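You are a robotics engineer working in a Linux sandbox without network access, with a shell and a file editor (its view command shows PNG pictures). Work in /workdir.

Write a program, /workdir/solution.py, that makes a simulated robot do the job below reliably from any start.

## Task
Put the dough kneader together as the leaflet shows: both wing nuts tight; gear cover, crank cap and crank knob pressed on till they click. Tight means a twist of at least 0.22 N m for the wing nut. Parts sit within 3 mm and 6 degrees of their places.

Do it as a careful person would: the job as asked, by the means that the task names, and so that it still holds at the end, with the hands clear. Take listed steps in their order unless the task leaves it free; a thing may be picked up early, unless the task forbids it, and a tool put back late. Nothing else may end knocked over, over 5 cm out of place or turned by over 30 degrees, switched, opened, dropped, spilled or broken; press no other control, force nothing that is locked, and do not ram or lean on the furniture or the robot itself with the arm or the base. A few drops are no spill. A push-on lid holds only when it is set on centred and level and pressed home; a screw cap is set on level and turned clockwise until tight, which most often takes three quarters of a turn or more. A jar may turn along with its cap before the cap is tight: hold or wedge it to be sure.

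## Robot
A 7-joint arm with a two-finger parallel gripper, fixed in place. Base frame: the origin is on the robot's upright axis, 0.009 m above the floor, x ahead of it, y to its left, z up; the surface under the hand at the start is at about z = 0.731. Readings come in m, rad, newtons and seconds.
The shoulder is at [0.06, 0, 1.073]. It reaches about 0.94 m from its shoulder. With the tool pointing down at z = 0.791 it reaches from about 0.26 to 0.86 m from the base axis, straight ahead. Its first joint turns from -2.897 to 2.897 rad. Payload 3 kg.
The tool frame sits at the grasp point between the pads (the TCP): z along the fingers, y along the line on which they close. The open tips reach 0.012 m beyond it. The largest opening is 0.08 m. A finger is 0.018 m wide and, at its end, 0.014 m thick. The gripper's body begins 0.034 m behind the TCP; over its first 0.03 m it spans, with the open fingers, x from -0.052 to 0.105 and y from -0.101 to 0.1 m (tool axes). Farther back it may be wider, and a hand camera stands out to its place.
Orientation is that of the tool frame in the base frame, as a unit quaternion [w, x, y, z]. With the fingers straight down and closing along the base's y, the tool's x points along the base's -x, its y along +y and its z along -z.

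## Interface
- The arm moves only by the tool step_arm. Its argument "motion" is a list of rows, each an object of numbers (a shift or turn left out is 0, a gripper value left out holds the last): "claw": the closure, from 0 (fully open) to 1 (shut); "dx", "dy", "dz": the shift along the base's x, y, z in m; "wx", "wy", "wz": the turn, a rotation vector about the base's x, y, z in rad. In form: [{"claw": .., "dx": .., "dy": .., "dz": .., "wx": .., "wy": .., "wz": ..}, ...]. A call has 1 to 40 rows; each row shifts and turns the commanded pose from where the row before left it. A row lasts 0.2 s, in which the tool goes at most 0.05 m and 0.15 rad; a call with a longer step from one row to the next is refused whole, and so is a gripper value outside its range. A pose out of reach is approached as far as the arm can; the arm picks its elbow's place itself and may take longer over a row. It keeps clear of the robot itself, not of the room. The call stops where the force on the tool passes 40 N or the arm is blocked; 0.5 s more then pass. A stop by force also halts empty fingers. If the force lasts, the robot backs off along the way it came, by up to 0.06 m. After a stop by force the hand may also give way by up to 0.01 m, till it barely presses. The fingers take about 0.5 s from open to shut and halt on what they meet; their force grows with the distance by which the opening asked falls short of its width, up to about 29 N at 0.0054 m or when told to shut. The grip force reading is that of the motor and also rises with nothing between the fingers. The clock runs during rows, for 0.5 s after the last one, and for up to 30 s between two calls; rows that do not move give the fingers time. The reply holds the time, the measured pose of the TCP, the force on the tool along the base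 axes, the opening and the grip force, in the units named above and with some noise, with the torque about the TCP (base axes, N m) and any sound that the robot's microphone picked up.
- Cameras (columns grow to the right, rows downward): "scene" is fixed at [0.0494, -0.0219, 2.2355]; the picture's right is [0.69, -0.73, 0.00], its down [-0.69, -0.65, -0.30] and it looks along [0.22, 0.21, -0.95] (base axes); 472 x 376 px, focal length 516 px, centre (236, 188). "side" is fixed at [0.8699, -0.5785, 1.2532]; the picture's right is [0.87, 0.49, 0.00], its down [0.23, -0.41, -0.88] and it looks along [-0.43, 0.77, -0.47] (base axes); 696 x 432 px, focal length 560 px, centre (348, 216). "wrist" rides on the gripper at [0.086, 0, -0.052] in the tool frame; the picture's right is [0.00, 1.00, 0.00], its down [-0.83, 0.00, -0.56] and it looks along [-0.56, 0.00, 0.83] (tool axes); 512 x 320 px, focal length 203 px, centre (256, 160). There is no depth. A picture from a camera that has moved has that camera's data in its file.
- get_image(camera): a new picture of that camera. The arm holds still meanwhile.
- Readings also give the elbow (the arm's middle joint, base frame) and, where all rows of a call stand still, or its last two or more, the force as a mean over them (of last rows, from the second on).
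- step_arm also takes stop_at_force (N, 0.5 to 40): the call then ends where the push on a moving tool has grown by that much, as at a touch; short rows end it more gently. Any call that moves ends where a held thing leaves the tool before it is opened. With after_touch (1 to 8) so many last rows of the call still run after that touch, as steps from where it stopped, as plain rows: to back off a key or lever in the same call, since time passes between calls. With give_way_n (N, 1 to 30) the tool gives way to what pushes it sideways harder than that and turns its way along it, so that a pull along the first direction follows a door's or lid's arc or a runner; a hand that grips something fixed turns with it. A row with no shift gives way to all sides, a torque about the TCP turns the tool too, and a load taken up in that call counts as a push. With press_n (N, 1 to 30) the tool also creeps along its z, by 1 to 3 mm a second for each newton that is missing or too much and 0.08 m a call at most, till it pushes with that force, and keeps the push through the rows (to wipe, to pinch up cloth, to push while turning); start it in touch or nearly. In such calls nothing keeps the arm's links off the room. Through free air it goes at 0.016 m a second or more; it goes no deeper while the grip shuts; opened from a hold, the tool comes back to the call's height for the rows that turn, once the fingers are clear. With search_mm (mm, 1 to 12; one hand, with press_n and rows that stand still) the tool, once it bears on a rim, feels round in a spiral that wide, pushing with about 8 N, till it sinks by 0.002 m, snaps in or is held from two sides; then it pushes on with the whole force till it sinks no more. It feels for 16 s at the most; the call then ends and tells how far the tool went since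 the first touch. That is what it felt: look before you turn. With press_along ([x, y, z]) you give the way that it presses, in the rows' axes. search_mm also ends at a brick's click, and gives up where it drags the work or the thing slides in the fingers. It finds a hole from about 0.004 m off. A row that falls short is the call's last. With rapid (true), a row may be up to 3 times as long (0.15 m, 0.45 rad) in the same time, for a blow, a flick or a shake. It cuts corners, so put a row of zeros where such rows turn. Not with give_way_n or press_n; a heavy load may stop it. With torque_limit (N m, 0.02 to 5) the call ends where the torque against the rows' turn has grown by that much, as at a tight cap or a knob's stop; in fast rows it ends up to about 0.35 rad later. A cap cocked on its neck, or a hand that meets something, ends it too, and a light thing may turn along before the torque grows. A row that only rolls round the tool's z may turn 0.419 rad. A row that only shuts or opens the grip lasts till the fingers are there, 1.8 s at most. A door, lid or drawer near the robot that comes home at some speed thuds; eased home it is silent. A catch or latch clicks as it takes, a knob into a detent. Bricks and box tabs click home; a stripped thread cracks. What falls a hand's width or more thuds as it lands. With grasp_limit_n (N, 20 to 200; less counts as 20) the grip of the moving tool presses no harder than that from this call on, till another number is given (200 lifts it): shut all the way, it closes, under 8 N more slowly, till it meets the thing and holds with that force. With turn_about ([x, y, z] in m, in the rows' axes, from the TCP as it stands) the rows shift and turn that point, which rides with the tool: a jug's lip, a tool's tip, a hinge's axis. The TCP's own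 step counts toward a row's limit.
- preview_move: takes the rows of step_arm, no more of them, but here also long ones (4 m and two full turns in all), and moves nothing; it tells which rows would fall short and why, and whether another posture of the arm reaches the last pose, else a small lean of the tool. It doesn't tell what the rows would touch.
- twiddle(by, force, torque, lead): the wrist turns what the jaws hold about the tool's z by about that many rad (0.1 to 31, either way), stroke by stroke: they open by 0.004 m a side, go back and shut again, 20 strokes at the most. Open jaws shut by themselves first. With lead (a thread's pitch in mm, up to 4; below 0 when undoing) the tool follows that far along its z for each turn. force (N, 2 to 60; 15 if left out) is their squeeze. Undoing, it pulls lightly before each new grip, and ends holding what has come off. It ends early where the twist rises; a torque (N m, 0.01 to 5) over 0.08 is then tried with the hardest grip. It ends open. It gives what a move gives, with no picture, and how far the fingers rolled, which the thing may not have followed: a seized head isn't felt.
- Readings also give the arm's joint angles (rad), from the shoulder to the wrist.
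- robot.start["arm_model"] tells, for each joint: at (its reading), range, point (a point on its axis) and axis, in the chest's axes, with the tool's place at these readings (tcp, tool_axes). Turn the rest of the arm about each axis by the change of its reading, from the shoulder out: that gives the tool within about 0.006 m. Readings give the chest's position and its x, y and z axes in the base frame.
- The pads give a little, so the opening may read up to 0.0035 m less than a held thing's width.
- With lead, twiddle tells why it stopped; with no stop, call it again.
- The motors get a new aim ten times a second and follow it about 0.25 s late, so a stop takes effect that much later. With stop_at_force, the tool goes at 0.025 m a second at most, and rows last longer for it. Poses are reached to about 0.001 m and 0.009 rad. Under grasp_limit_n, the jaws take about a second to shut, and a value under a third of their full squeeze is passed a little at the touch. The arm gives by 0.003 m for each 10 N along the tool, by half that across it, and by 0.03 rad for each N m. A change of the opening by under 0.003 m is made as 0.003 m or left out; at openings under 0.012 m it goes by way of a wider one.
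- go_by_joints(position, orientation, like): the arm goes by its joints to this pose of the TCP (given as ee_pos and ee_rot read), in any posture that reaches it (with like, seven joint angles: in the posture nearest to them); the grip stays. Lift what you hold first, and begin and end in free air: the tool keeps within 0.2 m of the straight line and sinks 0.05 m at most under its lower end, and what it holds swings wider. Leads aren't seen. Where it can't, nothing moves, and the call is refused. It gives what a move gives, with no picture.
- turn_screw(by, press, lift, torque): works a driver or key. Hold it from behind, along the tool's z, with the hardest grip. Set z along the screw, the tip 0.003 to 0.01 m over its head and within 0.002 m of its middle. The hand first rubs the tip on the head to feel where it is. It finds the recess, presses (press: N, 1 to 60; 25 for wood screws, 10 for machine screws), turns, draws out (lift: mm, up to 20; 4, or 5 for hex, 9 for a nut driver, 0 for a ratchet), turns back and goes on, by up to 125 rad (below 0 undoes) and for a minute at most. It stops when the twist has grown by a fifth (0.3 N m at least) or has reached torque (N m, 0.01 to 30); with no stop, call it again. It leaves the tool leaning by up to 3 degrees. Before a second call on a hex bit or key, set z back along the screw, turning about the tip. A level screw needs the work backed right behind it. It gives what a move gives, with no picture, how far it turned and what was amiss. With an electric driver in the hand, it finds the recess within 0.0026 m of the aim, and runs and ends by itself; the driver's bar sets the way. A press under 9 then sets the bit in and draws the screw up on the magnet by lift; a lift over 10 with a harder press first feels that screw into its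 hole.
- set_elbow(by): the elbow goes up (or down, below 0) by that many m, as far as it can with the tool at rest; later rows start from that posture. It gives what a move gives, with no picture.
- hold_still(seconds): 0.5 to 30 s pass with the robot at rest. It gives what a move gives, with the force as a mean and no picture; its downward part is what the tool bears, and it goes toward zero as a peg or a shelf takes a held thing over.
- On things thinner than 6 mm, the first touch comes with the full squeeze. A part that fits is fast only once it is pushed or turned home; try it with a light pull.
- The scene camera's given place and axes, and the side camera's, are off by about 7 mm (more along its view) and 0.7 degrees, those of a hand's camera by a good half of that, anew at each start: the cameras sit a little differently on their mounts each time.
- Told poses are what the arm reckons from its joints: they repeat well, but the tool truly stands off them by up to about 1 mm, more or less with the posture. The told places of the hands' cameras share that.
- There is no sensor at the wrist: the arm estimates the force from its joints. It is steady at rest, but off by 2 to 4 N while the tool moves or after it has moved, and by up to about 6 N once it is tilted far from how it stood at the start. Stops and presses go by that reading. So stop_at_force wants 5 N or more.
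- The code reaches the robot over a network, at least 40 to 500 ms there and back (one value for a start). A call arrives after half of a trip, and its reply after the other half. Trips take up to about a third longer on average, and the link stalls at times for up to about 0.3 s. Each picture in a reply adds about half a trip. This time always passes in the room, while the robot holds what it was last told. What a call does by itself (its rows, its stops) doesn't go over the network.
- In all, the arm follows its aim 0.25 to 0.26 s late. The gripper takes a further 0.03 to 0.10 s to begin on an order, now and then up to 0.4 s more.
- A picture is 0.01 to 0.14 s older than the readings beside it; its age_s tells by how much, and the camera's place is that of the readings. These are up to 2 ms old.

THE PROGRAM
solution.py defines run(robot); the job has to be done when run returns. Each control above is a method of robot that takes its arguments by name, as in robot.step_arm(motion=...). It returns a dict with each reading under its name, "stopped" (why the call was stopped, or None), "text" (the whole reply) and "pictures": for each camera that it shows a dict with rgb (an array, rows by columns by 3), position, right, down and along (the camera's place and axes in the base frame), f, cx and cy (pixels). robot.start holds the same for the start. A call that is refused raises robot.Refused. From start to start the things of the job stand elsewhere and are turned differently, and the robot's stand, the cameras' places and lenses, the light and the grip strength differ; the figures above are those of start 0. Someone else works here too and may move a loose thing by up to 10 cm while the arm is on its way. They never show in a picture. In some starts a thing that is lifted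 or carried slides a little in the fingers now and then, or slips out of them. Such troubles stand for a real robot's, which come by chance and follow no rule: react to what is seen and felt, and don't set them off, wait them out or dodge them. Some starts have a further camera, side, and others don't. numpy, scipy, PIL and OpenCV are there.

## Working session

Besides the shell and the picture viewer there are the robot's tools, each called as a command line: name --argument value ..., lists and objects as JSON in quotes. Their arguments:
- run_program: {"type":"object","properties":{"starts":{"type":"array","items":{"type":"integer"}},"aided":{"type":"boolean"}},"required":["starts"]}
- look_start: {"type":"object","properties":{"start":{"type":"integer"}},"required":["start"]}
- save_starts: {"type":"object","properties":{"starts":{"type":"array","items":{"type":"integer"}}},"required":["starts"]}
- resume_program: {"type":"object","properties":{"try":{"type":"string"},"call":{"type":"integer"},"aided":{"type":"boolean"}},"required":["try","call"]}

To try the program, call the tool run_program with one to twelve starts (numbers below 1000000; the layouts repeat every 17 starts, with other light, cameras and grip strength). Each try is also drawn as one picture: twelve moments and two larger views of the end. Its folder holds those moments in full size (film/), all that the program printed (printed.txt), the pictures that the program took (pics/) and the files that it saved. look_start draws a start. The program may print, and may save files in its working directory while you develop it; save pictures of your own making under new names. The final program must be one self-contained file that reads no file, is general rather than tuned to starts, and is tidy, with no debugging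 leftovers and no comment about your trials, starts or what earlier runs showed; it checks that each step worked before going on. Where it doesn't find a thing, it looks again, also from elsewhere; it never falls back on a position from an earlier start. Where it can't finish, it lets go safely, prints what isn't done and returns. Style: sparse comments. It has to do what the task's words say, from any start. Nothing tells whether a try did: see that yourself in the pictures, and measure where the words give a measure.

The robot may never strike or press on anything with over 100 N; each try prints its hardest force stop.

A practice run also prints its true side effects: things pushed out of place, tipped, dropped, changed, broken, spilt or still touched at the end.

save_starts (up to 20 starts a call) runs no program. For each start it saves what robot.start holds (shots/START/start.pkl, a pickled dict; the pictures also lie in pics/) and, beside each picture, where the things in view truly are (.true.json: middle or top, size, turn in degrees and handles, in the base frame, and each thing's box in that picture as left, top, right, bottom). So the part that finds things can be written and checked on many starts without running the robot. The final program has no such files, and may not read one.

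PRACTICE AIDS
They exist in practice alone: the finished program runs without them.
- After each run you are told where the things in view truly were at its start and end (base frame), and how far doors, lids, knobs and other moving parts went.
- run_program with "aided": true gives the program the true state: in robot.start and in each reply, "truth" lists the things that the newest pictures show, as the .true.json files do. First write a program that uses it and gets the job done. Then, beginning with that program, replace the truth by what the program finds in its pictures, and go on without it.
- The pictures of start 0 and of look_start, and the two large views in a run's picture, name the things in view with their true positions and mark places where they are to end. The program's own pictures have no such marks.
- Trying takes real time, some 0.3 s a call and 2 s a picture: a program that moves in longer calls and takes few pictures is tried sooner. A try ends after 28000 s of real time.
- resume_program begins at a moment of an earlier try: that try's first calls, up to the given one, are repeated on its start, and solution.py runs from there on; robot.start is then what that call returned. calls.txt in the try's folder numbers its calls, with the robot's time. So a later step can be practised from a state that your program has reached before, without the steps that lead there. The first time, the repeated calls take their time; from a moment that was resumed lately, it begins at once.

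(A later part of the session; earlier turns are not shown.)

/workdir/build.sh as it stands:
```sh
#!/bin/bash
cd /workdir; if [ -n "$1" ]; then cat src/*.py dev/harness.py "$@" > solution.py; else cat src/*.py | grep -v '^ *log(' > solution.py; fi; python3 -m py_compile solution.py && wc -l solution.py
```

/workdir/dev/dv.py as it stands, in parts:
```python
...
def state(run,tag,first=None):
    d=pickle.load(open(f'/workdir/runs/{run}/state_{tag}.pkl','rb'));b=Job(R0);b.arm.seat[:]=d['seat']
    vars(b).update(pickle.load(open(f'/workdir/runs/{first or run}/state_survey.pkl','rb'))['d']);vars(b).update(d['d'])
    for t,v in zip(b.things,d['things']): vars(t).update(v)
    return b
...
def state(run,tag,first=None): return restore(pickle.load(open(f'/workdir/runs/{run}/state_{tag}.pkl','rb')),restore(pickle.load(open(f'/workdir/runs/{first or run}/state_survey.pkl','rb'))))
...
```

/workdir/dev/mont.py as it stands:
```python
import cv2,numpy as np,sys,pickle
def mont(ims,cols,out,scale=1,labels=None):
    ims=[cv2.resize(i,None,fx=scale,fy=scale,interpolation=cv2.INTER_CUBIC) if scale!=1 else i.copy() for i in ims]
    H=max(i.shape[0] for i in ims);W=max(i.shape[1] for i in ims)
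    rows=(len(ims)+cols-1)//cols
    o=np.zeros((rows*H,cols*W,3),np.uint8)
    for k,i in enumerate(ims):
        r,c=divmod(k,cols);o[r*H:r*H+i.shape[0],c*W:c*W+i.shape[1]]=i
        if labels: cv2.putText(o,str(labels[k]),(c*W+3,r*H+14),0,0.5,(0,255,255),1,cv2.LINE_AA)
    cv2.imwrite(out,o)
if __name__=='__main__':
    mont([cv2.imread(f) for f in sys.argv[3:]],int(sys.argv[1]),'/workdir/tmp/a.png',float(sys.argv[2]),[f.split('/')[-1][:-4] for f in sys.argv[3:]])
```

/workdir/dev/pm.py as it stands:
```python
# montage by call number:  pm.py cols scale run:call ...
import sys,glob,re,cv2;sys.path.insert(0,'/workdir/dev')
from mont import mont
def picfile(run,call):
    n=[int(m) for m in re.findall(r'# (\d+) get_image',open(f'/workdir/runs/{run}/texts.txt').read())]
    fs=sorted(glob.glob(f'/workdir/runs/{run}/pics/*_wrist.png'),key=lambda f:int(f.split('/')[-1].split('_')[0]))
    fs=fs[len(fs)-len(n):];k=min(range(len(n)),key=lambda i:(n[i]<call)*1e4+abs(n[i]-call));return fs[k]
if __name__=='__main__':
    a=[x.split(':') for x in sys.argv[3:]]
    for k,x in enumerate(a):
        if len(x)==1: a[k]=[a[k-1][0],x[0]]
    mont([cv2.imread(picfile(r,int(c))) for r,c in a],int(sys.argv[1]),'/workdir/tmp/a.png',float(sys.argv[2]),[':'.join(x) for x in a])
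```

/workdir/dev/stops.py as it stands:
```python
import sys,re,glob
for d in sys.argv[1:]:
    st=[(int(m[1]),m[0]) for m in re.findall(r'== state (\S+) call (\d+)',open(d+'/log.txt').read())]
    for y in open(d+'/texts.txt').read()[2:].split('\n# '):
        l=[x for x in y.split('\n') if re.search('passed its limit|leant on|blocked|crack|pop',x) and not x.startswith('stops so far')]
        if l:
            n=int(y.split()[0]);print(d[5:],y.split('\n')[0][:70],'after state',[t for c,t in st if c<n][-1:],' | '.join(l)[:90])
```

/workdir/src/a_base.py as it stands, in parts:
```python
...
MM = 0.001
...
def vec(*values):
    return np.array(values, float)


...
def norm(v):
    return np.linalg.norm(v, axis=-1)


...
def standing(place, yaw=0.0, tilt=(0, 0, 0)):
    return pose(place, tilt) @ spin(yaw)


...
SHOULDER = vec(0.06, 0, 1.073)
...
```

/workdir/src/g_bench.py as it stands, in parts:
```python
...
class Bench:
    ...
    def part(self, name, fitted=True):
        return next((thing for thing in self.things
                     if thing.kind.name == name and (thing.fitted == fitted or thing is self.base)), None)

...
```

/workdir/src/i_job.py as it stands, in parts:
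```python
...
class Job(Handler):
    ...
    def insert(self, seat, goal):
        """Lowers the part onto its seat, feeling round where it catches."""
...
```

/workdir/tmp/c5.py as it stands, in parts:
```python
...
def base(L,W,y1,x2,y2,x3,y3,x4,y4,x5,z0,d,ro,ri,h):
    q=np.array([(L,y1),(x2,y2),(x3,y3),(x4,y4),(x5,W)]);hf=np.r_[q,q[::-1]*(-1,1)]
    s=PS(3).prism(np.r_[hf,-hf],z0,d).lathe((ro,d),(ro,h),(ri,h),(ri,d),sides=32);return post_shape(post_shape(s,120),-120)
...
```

```bash
cd /workdir; awk '/^# (69|70|71|72|73) /{p=1} /^# 74 /{p=0} p' runs/051_start132/texts.txt | grep -v "chest\|^$" | cut -c1-260; for r in runs/030_start64 runs/035_start81 runs/0*_start98 runs/0*_start47 runs/0*_start30 runs/0*_start13; do echo $r; grep -A8 -m1 "grasp cover" $r/log.txt 2>/dev/null| cut -c1-200; done; cat runs/043_start115/printed.txt
```

```text
# 69 step_arm {'motion': 13, 'rapid': True} 
 t: 162.8
ee_pos: [0.8085, 0.4314, 0.8269]
ee_rot: [0.305, -0.335, 0.884, 0.116]
ft_force: [1.3, 0.1, 1.4]
mean force: [1.32, 0.14, 1.33]
ft_torque: [-0.16, 0.26, 0.12]
grip_width: 0.0
grasp_force: 20.9
joint angles: [0.489, 1.161, 0.072, 1.101, 0.326, 0.243, -0.522]
elbow: [0.3422, 0.157, 1.1242]
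joints allow a turn about the tool's z of: [2.967, -3.84]
# 70 step_arm {'motion': 25, 'stop_at_force': 7} 
 t: 168.6
ee_pos: [0.8308, 0.4506, 0.7868]
ee_rot: [0.308, -0.336, 0.883, 0.116]
ft_force: [0.9, -0.3, 3.4]
ft_torque: [-0.16, 0.22, 0.12]
grip_width: 0.0
grasp_force: 21.1
joint angles: [0.52, 1.539, 0.017, 0.504, 0.258, 0.452, -0.408]
elbow: [0.3359, 0.159, 0.9999]
joints allow a turn about the tool's z of: [2.618, -3.491]
stopped in row 24: the force on the tool changed by as much as was asked; the commanded pose now lies on the row's line, as far along as the tool got
# 71 step_arm {'motion': 22, 'press_n': 7, 'press_along': [0, 0, -1]} 
 t: 174.0
ee_pos: [0.7933, 0.4659, 0.7875]
ee_rot: [0.31, -0.336, 0.882, 0.116]
ft_force: [2.8, -0.2, 6.7]
ft_torque: [0.08, 0.3, 0.15]
grip_width: 0.0
grasp_force: 21.3
joint angles: [0.557, 1.288, 0.042, 0.981, 0.309, 0.216, -0.454]
elbow: [0.3351, 0.1748, 1.082]
joints allow a turn about the tool's z of: [2.793, -3.84]
# 72 step_arm {'motion': 2} 
 t: 175.3
ee_pos: [0.7919, 0.4651, 0.7887]
ee_rot: [0.307, -0.335, 0.883, 0.116]
ft_force: [2.3, -0.6, 1.0]
ft_torque: [-0.01, 0.23, 0.19]
grip_width: 0.0
grasp_force: 20.7
joint angles: [0.555, 1.276, 0.042, 0.998, 0.309, 0.216, -0.452]
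elbow: [0.3348, 0.1749, 1.0861]
joints allow a turn about the tool's z of: [2.793, -3.84]
# 73 step_arm {'motion': 7} 
 t: 177.7
ee_pos: [0.7716, 0.4469, 0.8244]
ee_rot: [0.307, -0.335, 0.883, 0.117]
ft_force: [1.6, 0.7, 0.6]
ft_torque: [-0.05, 0.28, 0.1]
grip_width: 0.0
grasp_force: 21.6
joint angles: [0.522, 1.073, 0.086, 1.285, 0.328, 0.131, -0.501]
elbow: [0.331, 0.164, 1.151]
joints allow a turn about the tool's z of: [2.967, -4.014]
runs/030_start64
  grasp cover 300.0 None False
  closeup cover [ 0.21 -0.94  0.8 ] yaw -0.1 tilt [-0.  0.] 1.05
  grasp cover 300.0 None False
  grasp cover 300.0 None False
  drag [  1.92 -11.19  50.44] yaw 91.7 tilt [41.8  2.8] [-22.4  -33.14   0.  ] 208.3 roll 0.25 0.061976589772160376
  grasp cover 300.0 None False
  closeup cover [-2.67  6.71  4.47] yaw 11.3 tilt [7.3 1.7] 1.04
  rescan cover [340.35 154.64   7.61] yaw -2.0 tilt [ 0. -0.] 1.04 [1.04 1.04 0.38 0.24 0.64 0.28 0.34]
  grasp cover 16.6 [ 11.69  -0.   -31.91] yaw -0.0 tilt [ 0. 15.] cost 13.4 roll -1.16 lean 19 w 58 True
runs/035_start81
  grasp cover 300.0 None False
  closeup cover [-0.13 -0.97  0.57] yaw 0.1 tilt [ 0. -0.] 1.01
  grasp cover 300.0 None False
  grasp cover 300.0 None False
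  drag [  2.05 -11.24  50.62] yaw 91.6 tilt [41.8  3. ] [-22.34 -33.18   0.  ] 208.2 roll 0.25 0.06237651010453582
  closeup cover [-2.18  7.02  4.63] yaw 9.6 tilt [7.4 1.8] 1.01
  rescan cover [340.67 155.17   7.59] yaw -3.7 tilt [-0.1 -0.2] 1.01 [1.01 1.01 0.35 0.26 0.61 0.31 0.33]
  grasp cover 19.1 [ 17.82   0.   -24.66] yaw -180.0 tilt [  0. -15.] cost 18.6 roll 1.99 lean 22 w 58 True
  grasp cover 40.1 [-46.72   0.    -1.08] yaw -0.0 tilt [ 0. 35.] cost 23.7 roll -1.07 lean 38 w 58 False
runs/036_start98
runs/028_start47
runs/029_start47
  grasp cover 300.0 None False
  closeup cover [ 0.2  -0.2   0.22] yaw 0.0 tilt [ 0. -0.] 1.02
  grasp cover 300.0 None False
  grasp cover 300.0 None False
  drag [  2.05 -11.25  50.63] yaw 91.7 tilt [41.9  3.1] [-22.37 -33.16   0.  ] 209.1 roll 0.25 0.05817157660222515
  grasp cover 300.0 None False
  closeup cover [-2.69  6.13  4.43] yaw 11.1 tilt [7.4 1.8] 1.05
  rescan cover [340.22 154.26   7.26] yaw -2.3 tilt [-0.2 -0.1] 1.05 [1.05 1.05 0.28 0.27 0.61 0.25 0.36]
  grasp cover 13.8 [-11.69   0.   -31.91] yaw -180.0 tilt [  0. -15.] cost 13.4 roll 1.97 lean 19 w 58 True
runs/026_start30
  grasp cover 300.0 None False
  closeup cover [-0.09 -0.11  0.5 ] yaw 0.1 tilt [ 0. -0.] 1.07
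  grasp cover 300.0 None False
  grasp cover 300.0 None False
  drag [-12.25 -32.94  41.22] yaw 47.9 tilt [ 28.8 -17.3] [-25.15 -37.32   0.  ] 122.22521078263361
  grasp cover 300.0 None False
  closeup cover [ 5.31 -6.17 -0.3 ] yaw 1.6 tilt [-13.6  -3.8] 0.21
  rescan cover [362.24 196.    -0.79] yaw -11.3 tilt [ 0. -0.] 1.03 [0.21 1.03 0.39 0.33 0.72 0.29 0.4 ]
  closeup cover [ 0.13 -0.26  0.26] yaw 0.0 tilt [ 0. -0.] 1.05
runs/006_start13
runs/023_start13
  grasp cover 60.0 None False
  closeup cover [-0.04 -0.75  0.66] yaw -0.2 tilt [-0.  0.] 1.01
  grasp cover 60.0 None False
  grasp blade -2.7 [ -0.  -0. -49.] yaw -0.0 tilt [-0. -0.] cost 0.0 roll 0.62 lean 10 True
  grasp crank -0.6 [  0.   -0.  -14.5] yaw -180.0 tilt [ 0. -0.] cost 2.1 roll 0.54 lean 0 True
  grasp gear -1.9 [  0.    0.  -21.5] yaw 90.0 tilt [0. 0.] cost 0.8 roll -1.00 lean 0 True
  grasp knob -1.5 [  0.   0. -27.] yaw -147.2 tilt [0. 0.] cost 1.1 roll 1.80 lean 0 True
  grasp bush -1.5 [ -0.   0. -21.] yaw -96.4 tilt [-0. -0.] cost 1.2 roll 1.28 lean 12 True
  grasp cap -1.9 [  0.   0. -14.] yaw -105.1 tilt [ 0. -0.] cost 0.8 roll 1.28 lean 0 True
runs/025_start13
  grasp cover 300.0 None False
  closeup cover [-0.09 -0.68  1.06] yaw -0.0 tilt [-0.  0.] 1.01
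  grasp cover 300.0 None False
  grasp blade -2.7 [  0.  -0. -49.] yaw 15.0 tilt [ 0. -0.] cost 0.0 roll 0.36 lean 10 w 22 True
  grasp crank -0.6 [  0.    0.  -14.5] yaw -180.0 tilt [ 0. -0.] cost 0.0 roll 0.54 lean 0 w 22 True
  grasp gear -2.0 [  0.    0.  -21.5] yaw 15.0 tilt [ 0. -0.] cost 0.0 roll -0.83 lean 0 w 22 True
  grasp knob -1.7 [  0.   0. -27.] yaw -150.6 tilt [0. 0.] cost 0.0 roll 1.91 lean 0 w 26 True
  grasp bush -1.4 [  0.   0. -21.] yaw -101.1 tilt [ 0. -0.] cost 0.0 roll 1.25 lean 8 w 26 True
  grasp cap -2.0 [  0.   0. -14.] yaw -100.8 tilt [ 0. -0.] cost 0.0 roll 1.18 lean 0 w 18 True
The kneader is put together.
```

```bash
cd /workdir && python3 - <<'E'
import cv2,glob,numpy as np
fs=sorted(glob.glob('runs/051_start132/pics/*_wrist.png'),key=lambda f:int(f.split('/')[-1].split('_')[0]))
print([f.split('/')[-1] for f in fs[27:36]])
ims=[cv2.imread(f) for f in fs[28:34]]
cv2.imwrite('tmp/w.png',np.vstack([np.hstack(ims[:3]),np.hstack(ims[3:])]))
E
```

```text
['074_wrist.png', '077_wrist.png', '081_wrist.png', '083_wrist.png', '086_wrist.png', '095_wrist.png', '097_wrist.png', '100_wrist.png', '102_wrist.png']
```

View /workdir/tmp/w.png

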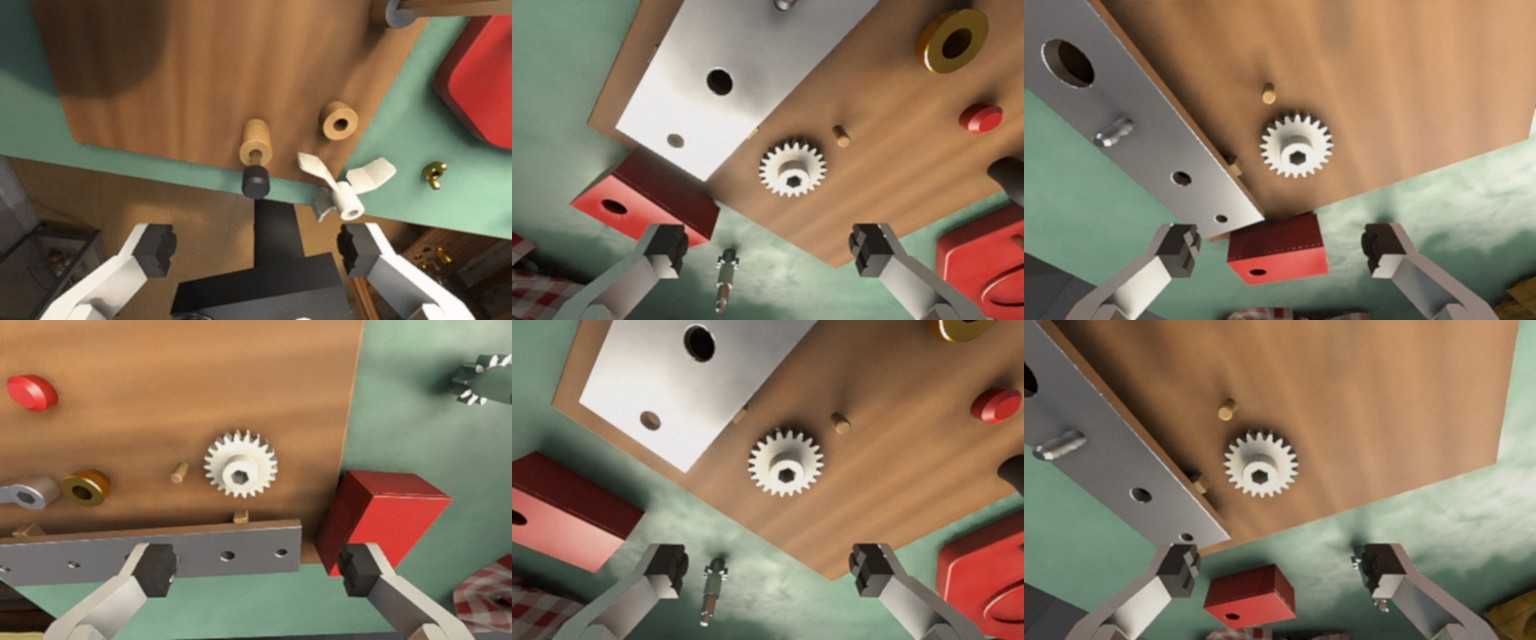

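```bash
cd /workdir && cat > solution.py <<'E'
def run(robot):
    for cam in ("wrist","scene"):
        r = robot.get_image(camera=cam)
        print([(t['name'], t['centre'], t['yaw']) for t in r.get("truth", []) if 'cover' in t['name']])
E
```

```text
(no output)
```

resume_program --try "051_start132" --call 73 --aided true

```text
start 132: the program ran to its end; ended at 179 s after 2 calls; force stops 0; side effects: none; picture: runs/052_start132/film.png
truly, at the start (base frame, m): kneader base middle [0.418, 0.505, 0.806], turned -34.0 degrees; kneader bowl middle [0.116, 0.786, 0.788], turned 43.0 degrees; drive shaft middle [0.239, 0.606, 0.808], turned -34.0 degrees; dough blade middle [0.192, 0.46, 0.763], turned -10.0 degrees; pillar sleeve middle [0.311, 0.714, 0.795], turned -34.0 degrees; pillar sleeve middle [0.275, 0.66, 0.795], turned -34.0 degrees; kneader bridge middle [0.738, 0.281, 0.769], turned 56.0 degrees; post washer middle [0.512, 0.275, 0.752], turned -34.0 degrees; post washer middle [0.557, 0.245, 0.752], turned -34.0 degrees; brass bush middle [0.674, 0.312, 0.751], turned -34.0 degrees; large gear middle [0.729, 0.402, 0.752], turned -116.0 degrees; steel pinion middle [0.769, 0.536, 0.763], turned 71.0 degrees; kneader crank middle [0.635, 0.249, 0.756], turned -124.0 degrees; breaker rod middle [0.124, 0.55, 0.783], turned -34.0 degrees; water dripper middle [0.424, 0.338, 0.757], turned 71.0 degrees; wing nut middle [0.286, 0.436, 0.744], turned 84.0 degrees
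truly, at the end (base frame, m): kneader base middle [0.418, 0.505, 0.806], turned -34.0 degrees; kneader bowl middle [0.116, 0.786, 0.788], turned 43.0 degrees; drive shaft middle [0.239, 0.606, 0.808], turned -34.0 degrees; dough blade middle [0.192, 0.46, 0.763], turned -10.0 degrees; pillar sleeve middle [0.311, 0.714, 0.795], turned -34.0 degrees; pillar sleeve middle [0.275, 0.66, 0.795], turned -34.0 degrees; kneader bridge middle [0.738, 0.281, 0.769], turned 56.0 degrees; post washer middle [0.512, 0.275, 0.752], turned -34.0 degrees; post washer middle [0.557, 0.245, 0.752], turned -34.0 degrees; brass bush middle [0.674, 0.311, 0.751], turned -34.0 degrees; large gear middle [0.729, 0.402, 0.752], turned -116.0 degrees; steel pinion middle [0.769, 0.536, 0.763], turned 71.0 degrees; kneader crank middle [0.635, 0.249, 0.756], turned -124.0 degrees; breaker rod middle [0.124, 0.55, 0.783], turned -34.0 degrees; water dripper middle [0.424, 0.338, 0.757], turned 71.0 degrees; wing nut middle [0.286, 0.436, 0.744], turned 84.0 degrees
[]
[]
```

```bash
cd /workdir && ls runs/052_start132/pics runs/052_start132/film; python3 - <<'E'
import cv2,glob,numpy as np
fs=sorted(glob.glob('runs/052_start132/pics/*_wrist.png'))
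ims=[cv2.resize(cv2.imread(f),None,fx=1.5,fy=1.5) for f in fs[-2:]]
cv2.imwrite('tmp/w.png',np.hstack(ims))
E
```

```text
runs/052_start132/film:
00_0s.png
01_13s.png
02_26s.png
03_39s.png
04_53s.png
05_96s.png
06_107s.png
07_122s.png
08_140s.png
09_157s.png
10_178s.png
11_179s.png

runs/052_start132/pics:
095_wrist.json
095_wrist.png
096_scene.json
096_scene.png
```

View /workdir/runs/052_start132/film.png

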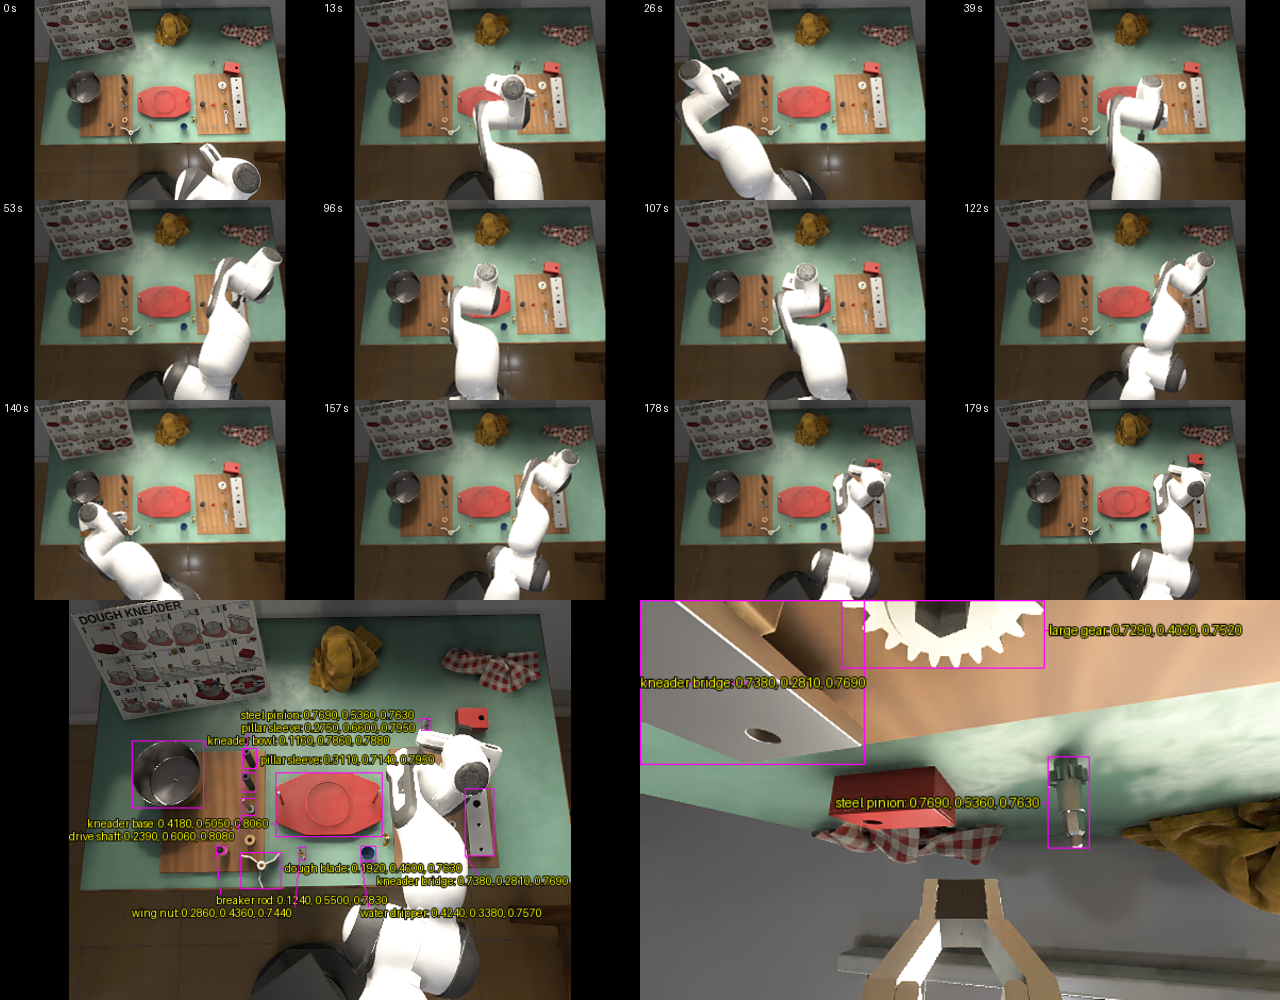

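```bash
cd /workdir && ./build.sh && python3 dev/lint.py; python3 - <<'E'
import sys;sys.path.insert(0,'dev')
from dv import *
b=state('051_start132','12');t=b.part('cover',False)
t.T=b.base.T@standing(vec(392.6,233.4,0)*MM,np.radians(-1.7))
print('nearest point of cover to shoulder',norm(t.cloud-SHOULDER).min())
E
python3 dev/stops.py runs/051_start129
```

```text
2079 solution.py
unused def run
unused in _between {'self'}
never read {'_'}
undefined set()
nearest point of cover to shoulder 0.958033030348807
051_start129 701 step_arm {'motion': 6, 'press_n': 5, 'press_along': [0, 0, -1]}  after state ['9'] stopped in row 4: the force on the tool passed its limit at 40 N (the readings are from af
```

```bash
cd /workdir && awk '/^# (698|699|700|701|702|703) /{p=1} /^# 704 /{p=0} p' runs/051_start129/texts.txt | grep -v "chest\|^$\|joint\|elbow\|ee_rot" | cut -c1-300; awk '/== state 9 /{p=1} /== state 10 /{p=0} p' runs/051_start129/log.txt | cut -c1-220
```

```text
# 698 step_arm {'motion': 10, 'press_n': 24, 'press_along': [0, 0, -1]} 
 t: 1342.0
ee_pos: [0.4415, 0.3702, 0.8919]
ft_force: [-5.8, -2.9, 23.5]
mean force: [-5.67, -2.71, 22.67]
ft_torque: [-0.23, 0.14, 0.08]
grip_width: 0.0157
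grasp_force: 0.2
# 699 step_arm {'motion': 10, 'press_n': 30, 'press_along': [0, 0, -1]} 
 t: 1344.6
ee_pos: [0.4415, 0.3702, 0.8919]
ft_force: [-5.1, -4.3, 28.0]
mean force: [-6.63, -4.46, 29.55]
ft_torque: [-0.24, 0.13, 0.1]
grip_width: 0.0157
grasp_force: 0.3
# 700 step_arm {'motion': 10, 'press_n': 30, 'press_along': [0, 0, -1]} 
 t: 1347.2
ee_pos: [0.4415, 0.3702, 0.8919]
ft_force: [-5.9, -4.9, 30.3]
mean force: [-5.52, -4.79, 30.21]
ft_torque: [-0.24, 0.11, 0.09]
grip_width: 0.0157
grasp_force: 0.1
# 701 step_arm {'motion': 6, 'press_n': 5, 'press_along': [0, 0, -1]} 
 t: 1348.6
ee_pos: [0.4417, 0.3704, 0.8922]
ft_force: [-1.7, 0.9, 1.7]
mean force: [-0.5, 0.34, 12.08]
ft_torque: [-0.23, -0.13, 0.07]
grip_width: 0.0155
grasp_force: 0.0
stops so far: 1, the hardest at 40 N
stopped in row 4: the force on the tool passed its limit at 40 N (the readings are from after the stop); the commanded pose is now the measured one
# 702 step_arm {'motion': 7} 
 t: 1350.6
ee_pos: [0.4413, 0.37, 0.9325]
ft_force: [-0.2, 2.7, -0.6]
ft_torque: [-0.4, -0.02, -0.02]
grip_width: 0.0155
grasp_force: 0.0
stops so far: 1, the hardest at 40 N
# 703 step_arm {'motion': 12, 'rapid': True} 
 t: 1353.7
ee_pos: [0.4407, 0.3692, 0.9399]
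ft_force: [-1.0, 1.2, 0.8]
mean force: [-1.11, 0.8, 0.61]
ft_torque: [-0.28, -0.17, 0.06]
grip_width: 0.0799
grasp_force: 0.1
stops so far: 1, the hardest at 40 N
== state 9 call 654 pic 206 t 1251.3 cpu 92 MB 266 20:02:29
STEP 10 bush None
  review base [ 0.2   0.06 -0.07] yaw 0.1 tilt [ 0. -0.] 0.86
  review bridge [  0.15  -0.   124.76] yaw -0.0 tilt [ 0. -0.]
  review shaft [-0.37  0.92 30.43] yaw -5.0 tilt [ 0. -0.] 0.94
  closeup bush [-0.18  0.26 -0.1 ] yaw -11.6 tilt [ 0. -0.] 0.98
  grasp bush -0.6 [  0.  -0. -21.] yaw -11.2 tilt [ 0. -0.] cost 0.0 roll -0.04 lean 0 w 26 True
  in place bush [ 0.86 -0.17 -0.1 ] yaw 0.0 tilt [0. 0.] 1.14
  closed 10.0 0.0248 [1.9 1.7 1.1] [0.18 0.04 0.4 ] yaw -0.3 tilt [ 0.2 -0.1]
   track [ 0.24 -0.04  0.36] yaw -0.0 tilt [ 0.2 -0.2] [0.82 0.82 0.82 0.32 0.82 0.82] 0.0248
   track [ 0.25 -0.05  0.34] yaw -0.0 tilt [-0.   0.6] [0.8  0.8  0.81 0.33 0.81 0.81] 0.0248
  in place bridge [-0.33  0.22 -0.01] yaw -0.0 tilt [ 0. -0.] 1.11
   track [ 0.22 -0.01  0.35] yaw -0.0 tilt [0.1 0.7] [0.79 0.79 0.79 0.31 0.79 0.79] 0.0248
  settled [ 0.42  0.99 37.82] yaw -0.3 tilt [-0.  -0.2] [0.24 1.03 0.  ]
  lower 0 [ 0.27 -0.1   6.12] yaw -0.3 tilt [-0.  -0.2] [-1.5  2.2  2. ] stopped in row 16: the force on the tool
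   track [0.08 0.02 0.43] yaw -0.0 tilt [0. 1.] [0.68 0.68 0.68 0.4  0.68 0.68] 0.0248
  press 12 [0.36 0.16 4.8 ] yaw -0.3 tilt [-0.1 -0. ] [-4.2 -2.4 11.5] 
  press 18 [0.76 0.45 2.7 ] yaw -0.3 tilt [-0.1 -0.3] [-3.9 -3.9 17.7] 
  press 24 [ 0.75  0.77 -0.7 ] yaw -0.1 tilt [0.  0.1] [-4. -2. 23.] 
  review base [ 0.14 -0.02 -0.01] yaw -0.0 tilt [ 0. -0.] 0.88
  review bridge [  0.09  -0.02 124.76] yaw -0.0 tilt [ 0. -0.]
  review bush [  0.06  -0.04 126.91] yaw 56.4 tilt [0. 0.] 0.92
  review shaft [-0.3   0.82 30.33] yaw -4.1 tilt [0. 0.] 0.83
  thumb 16 [ 0.09 -0.11 -5.34] yaw 0.1 tilt [-0.1 -0.2] [-3.8 -2.6 16. ] 
  thumb 24 [ 0.52  0.01 -6.94] yaw 0.2 tilt [-0.1 -0.5] [-5.8 -2.9 23.5] 
  thumb 30 [ 0.52  0.01 -6.94] yaw 0.2 tilt [-0.1 -0.5] [-5.1 -4.3 28. ] 
  thumb 30 [ 0.52  0.01 -6.94] yaw 0.2 tilt [-0.1 -0.5] [-5.9 -4.9 30.3] 
  review base [ 0.08  0.12 -0.28] yaw -0.1 tilt [ 0. -0.] 0.86
  review bridge [  0.16   0.1  124.76] yaw 0.0 tilt [ 0. -0.]
  review bush [  0.14   1.34 125.4 ] yaw 77.4 tilt [ 3.4 -0.4] 0.94
  review shaft [-0.29  1.03 30.47] yaw -4.0 tilt [0. 0.] 0.82
  PLACED bush [0.28 0.45 0.38] 3.425797690842305 0.9430994517568914
```

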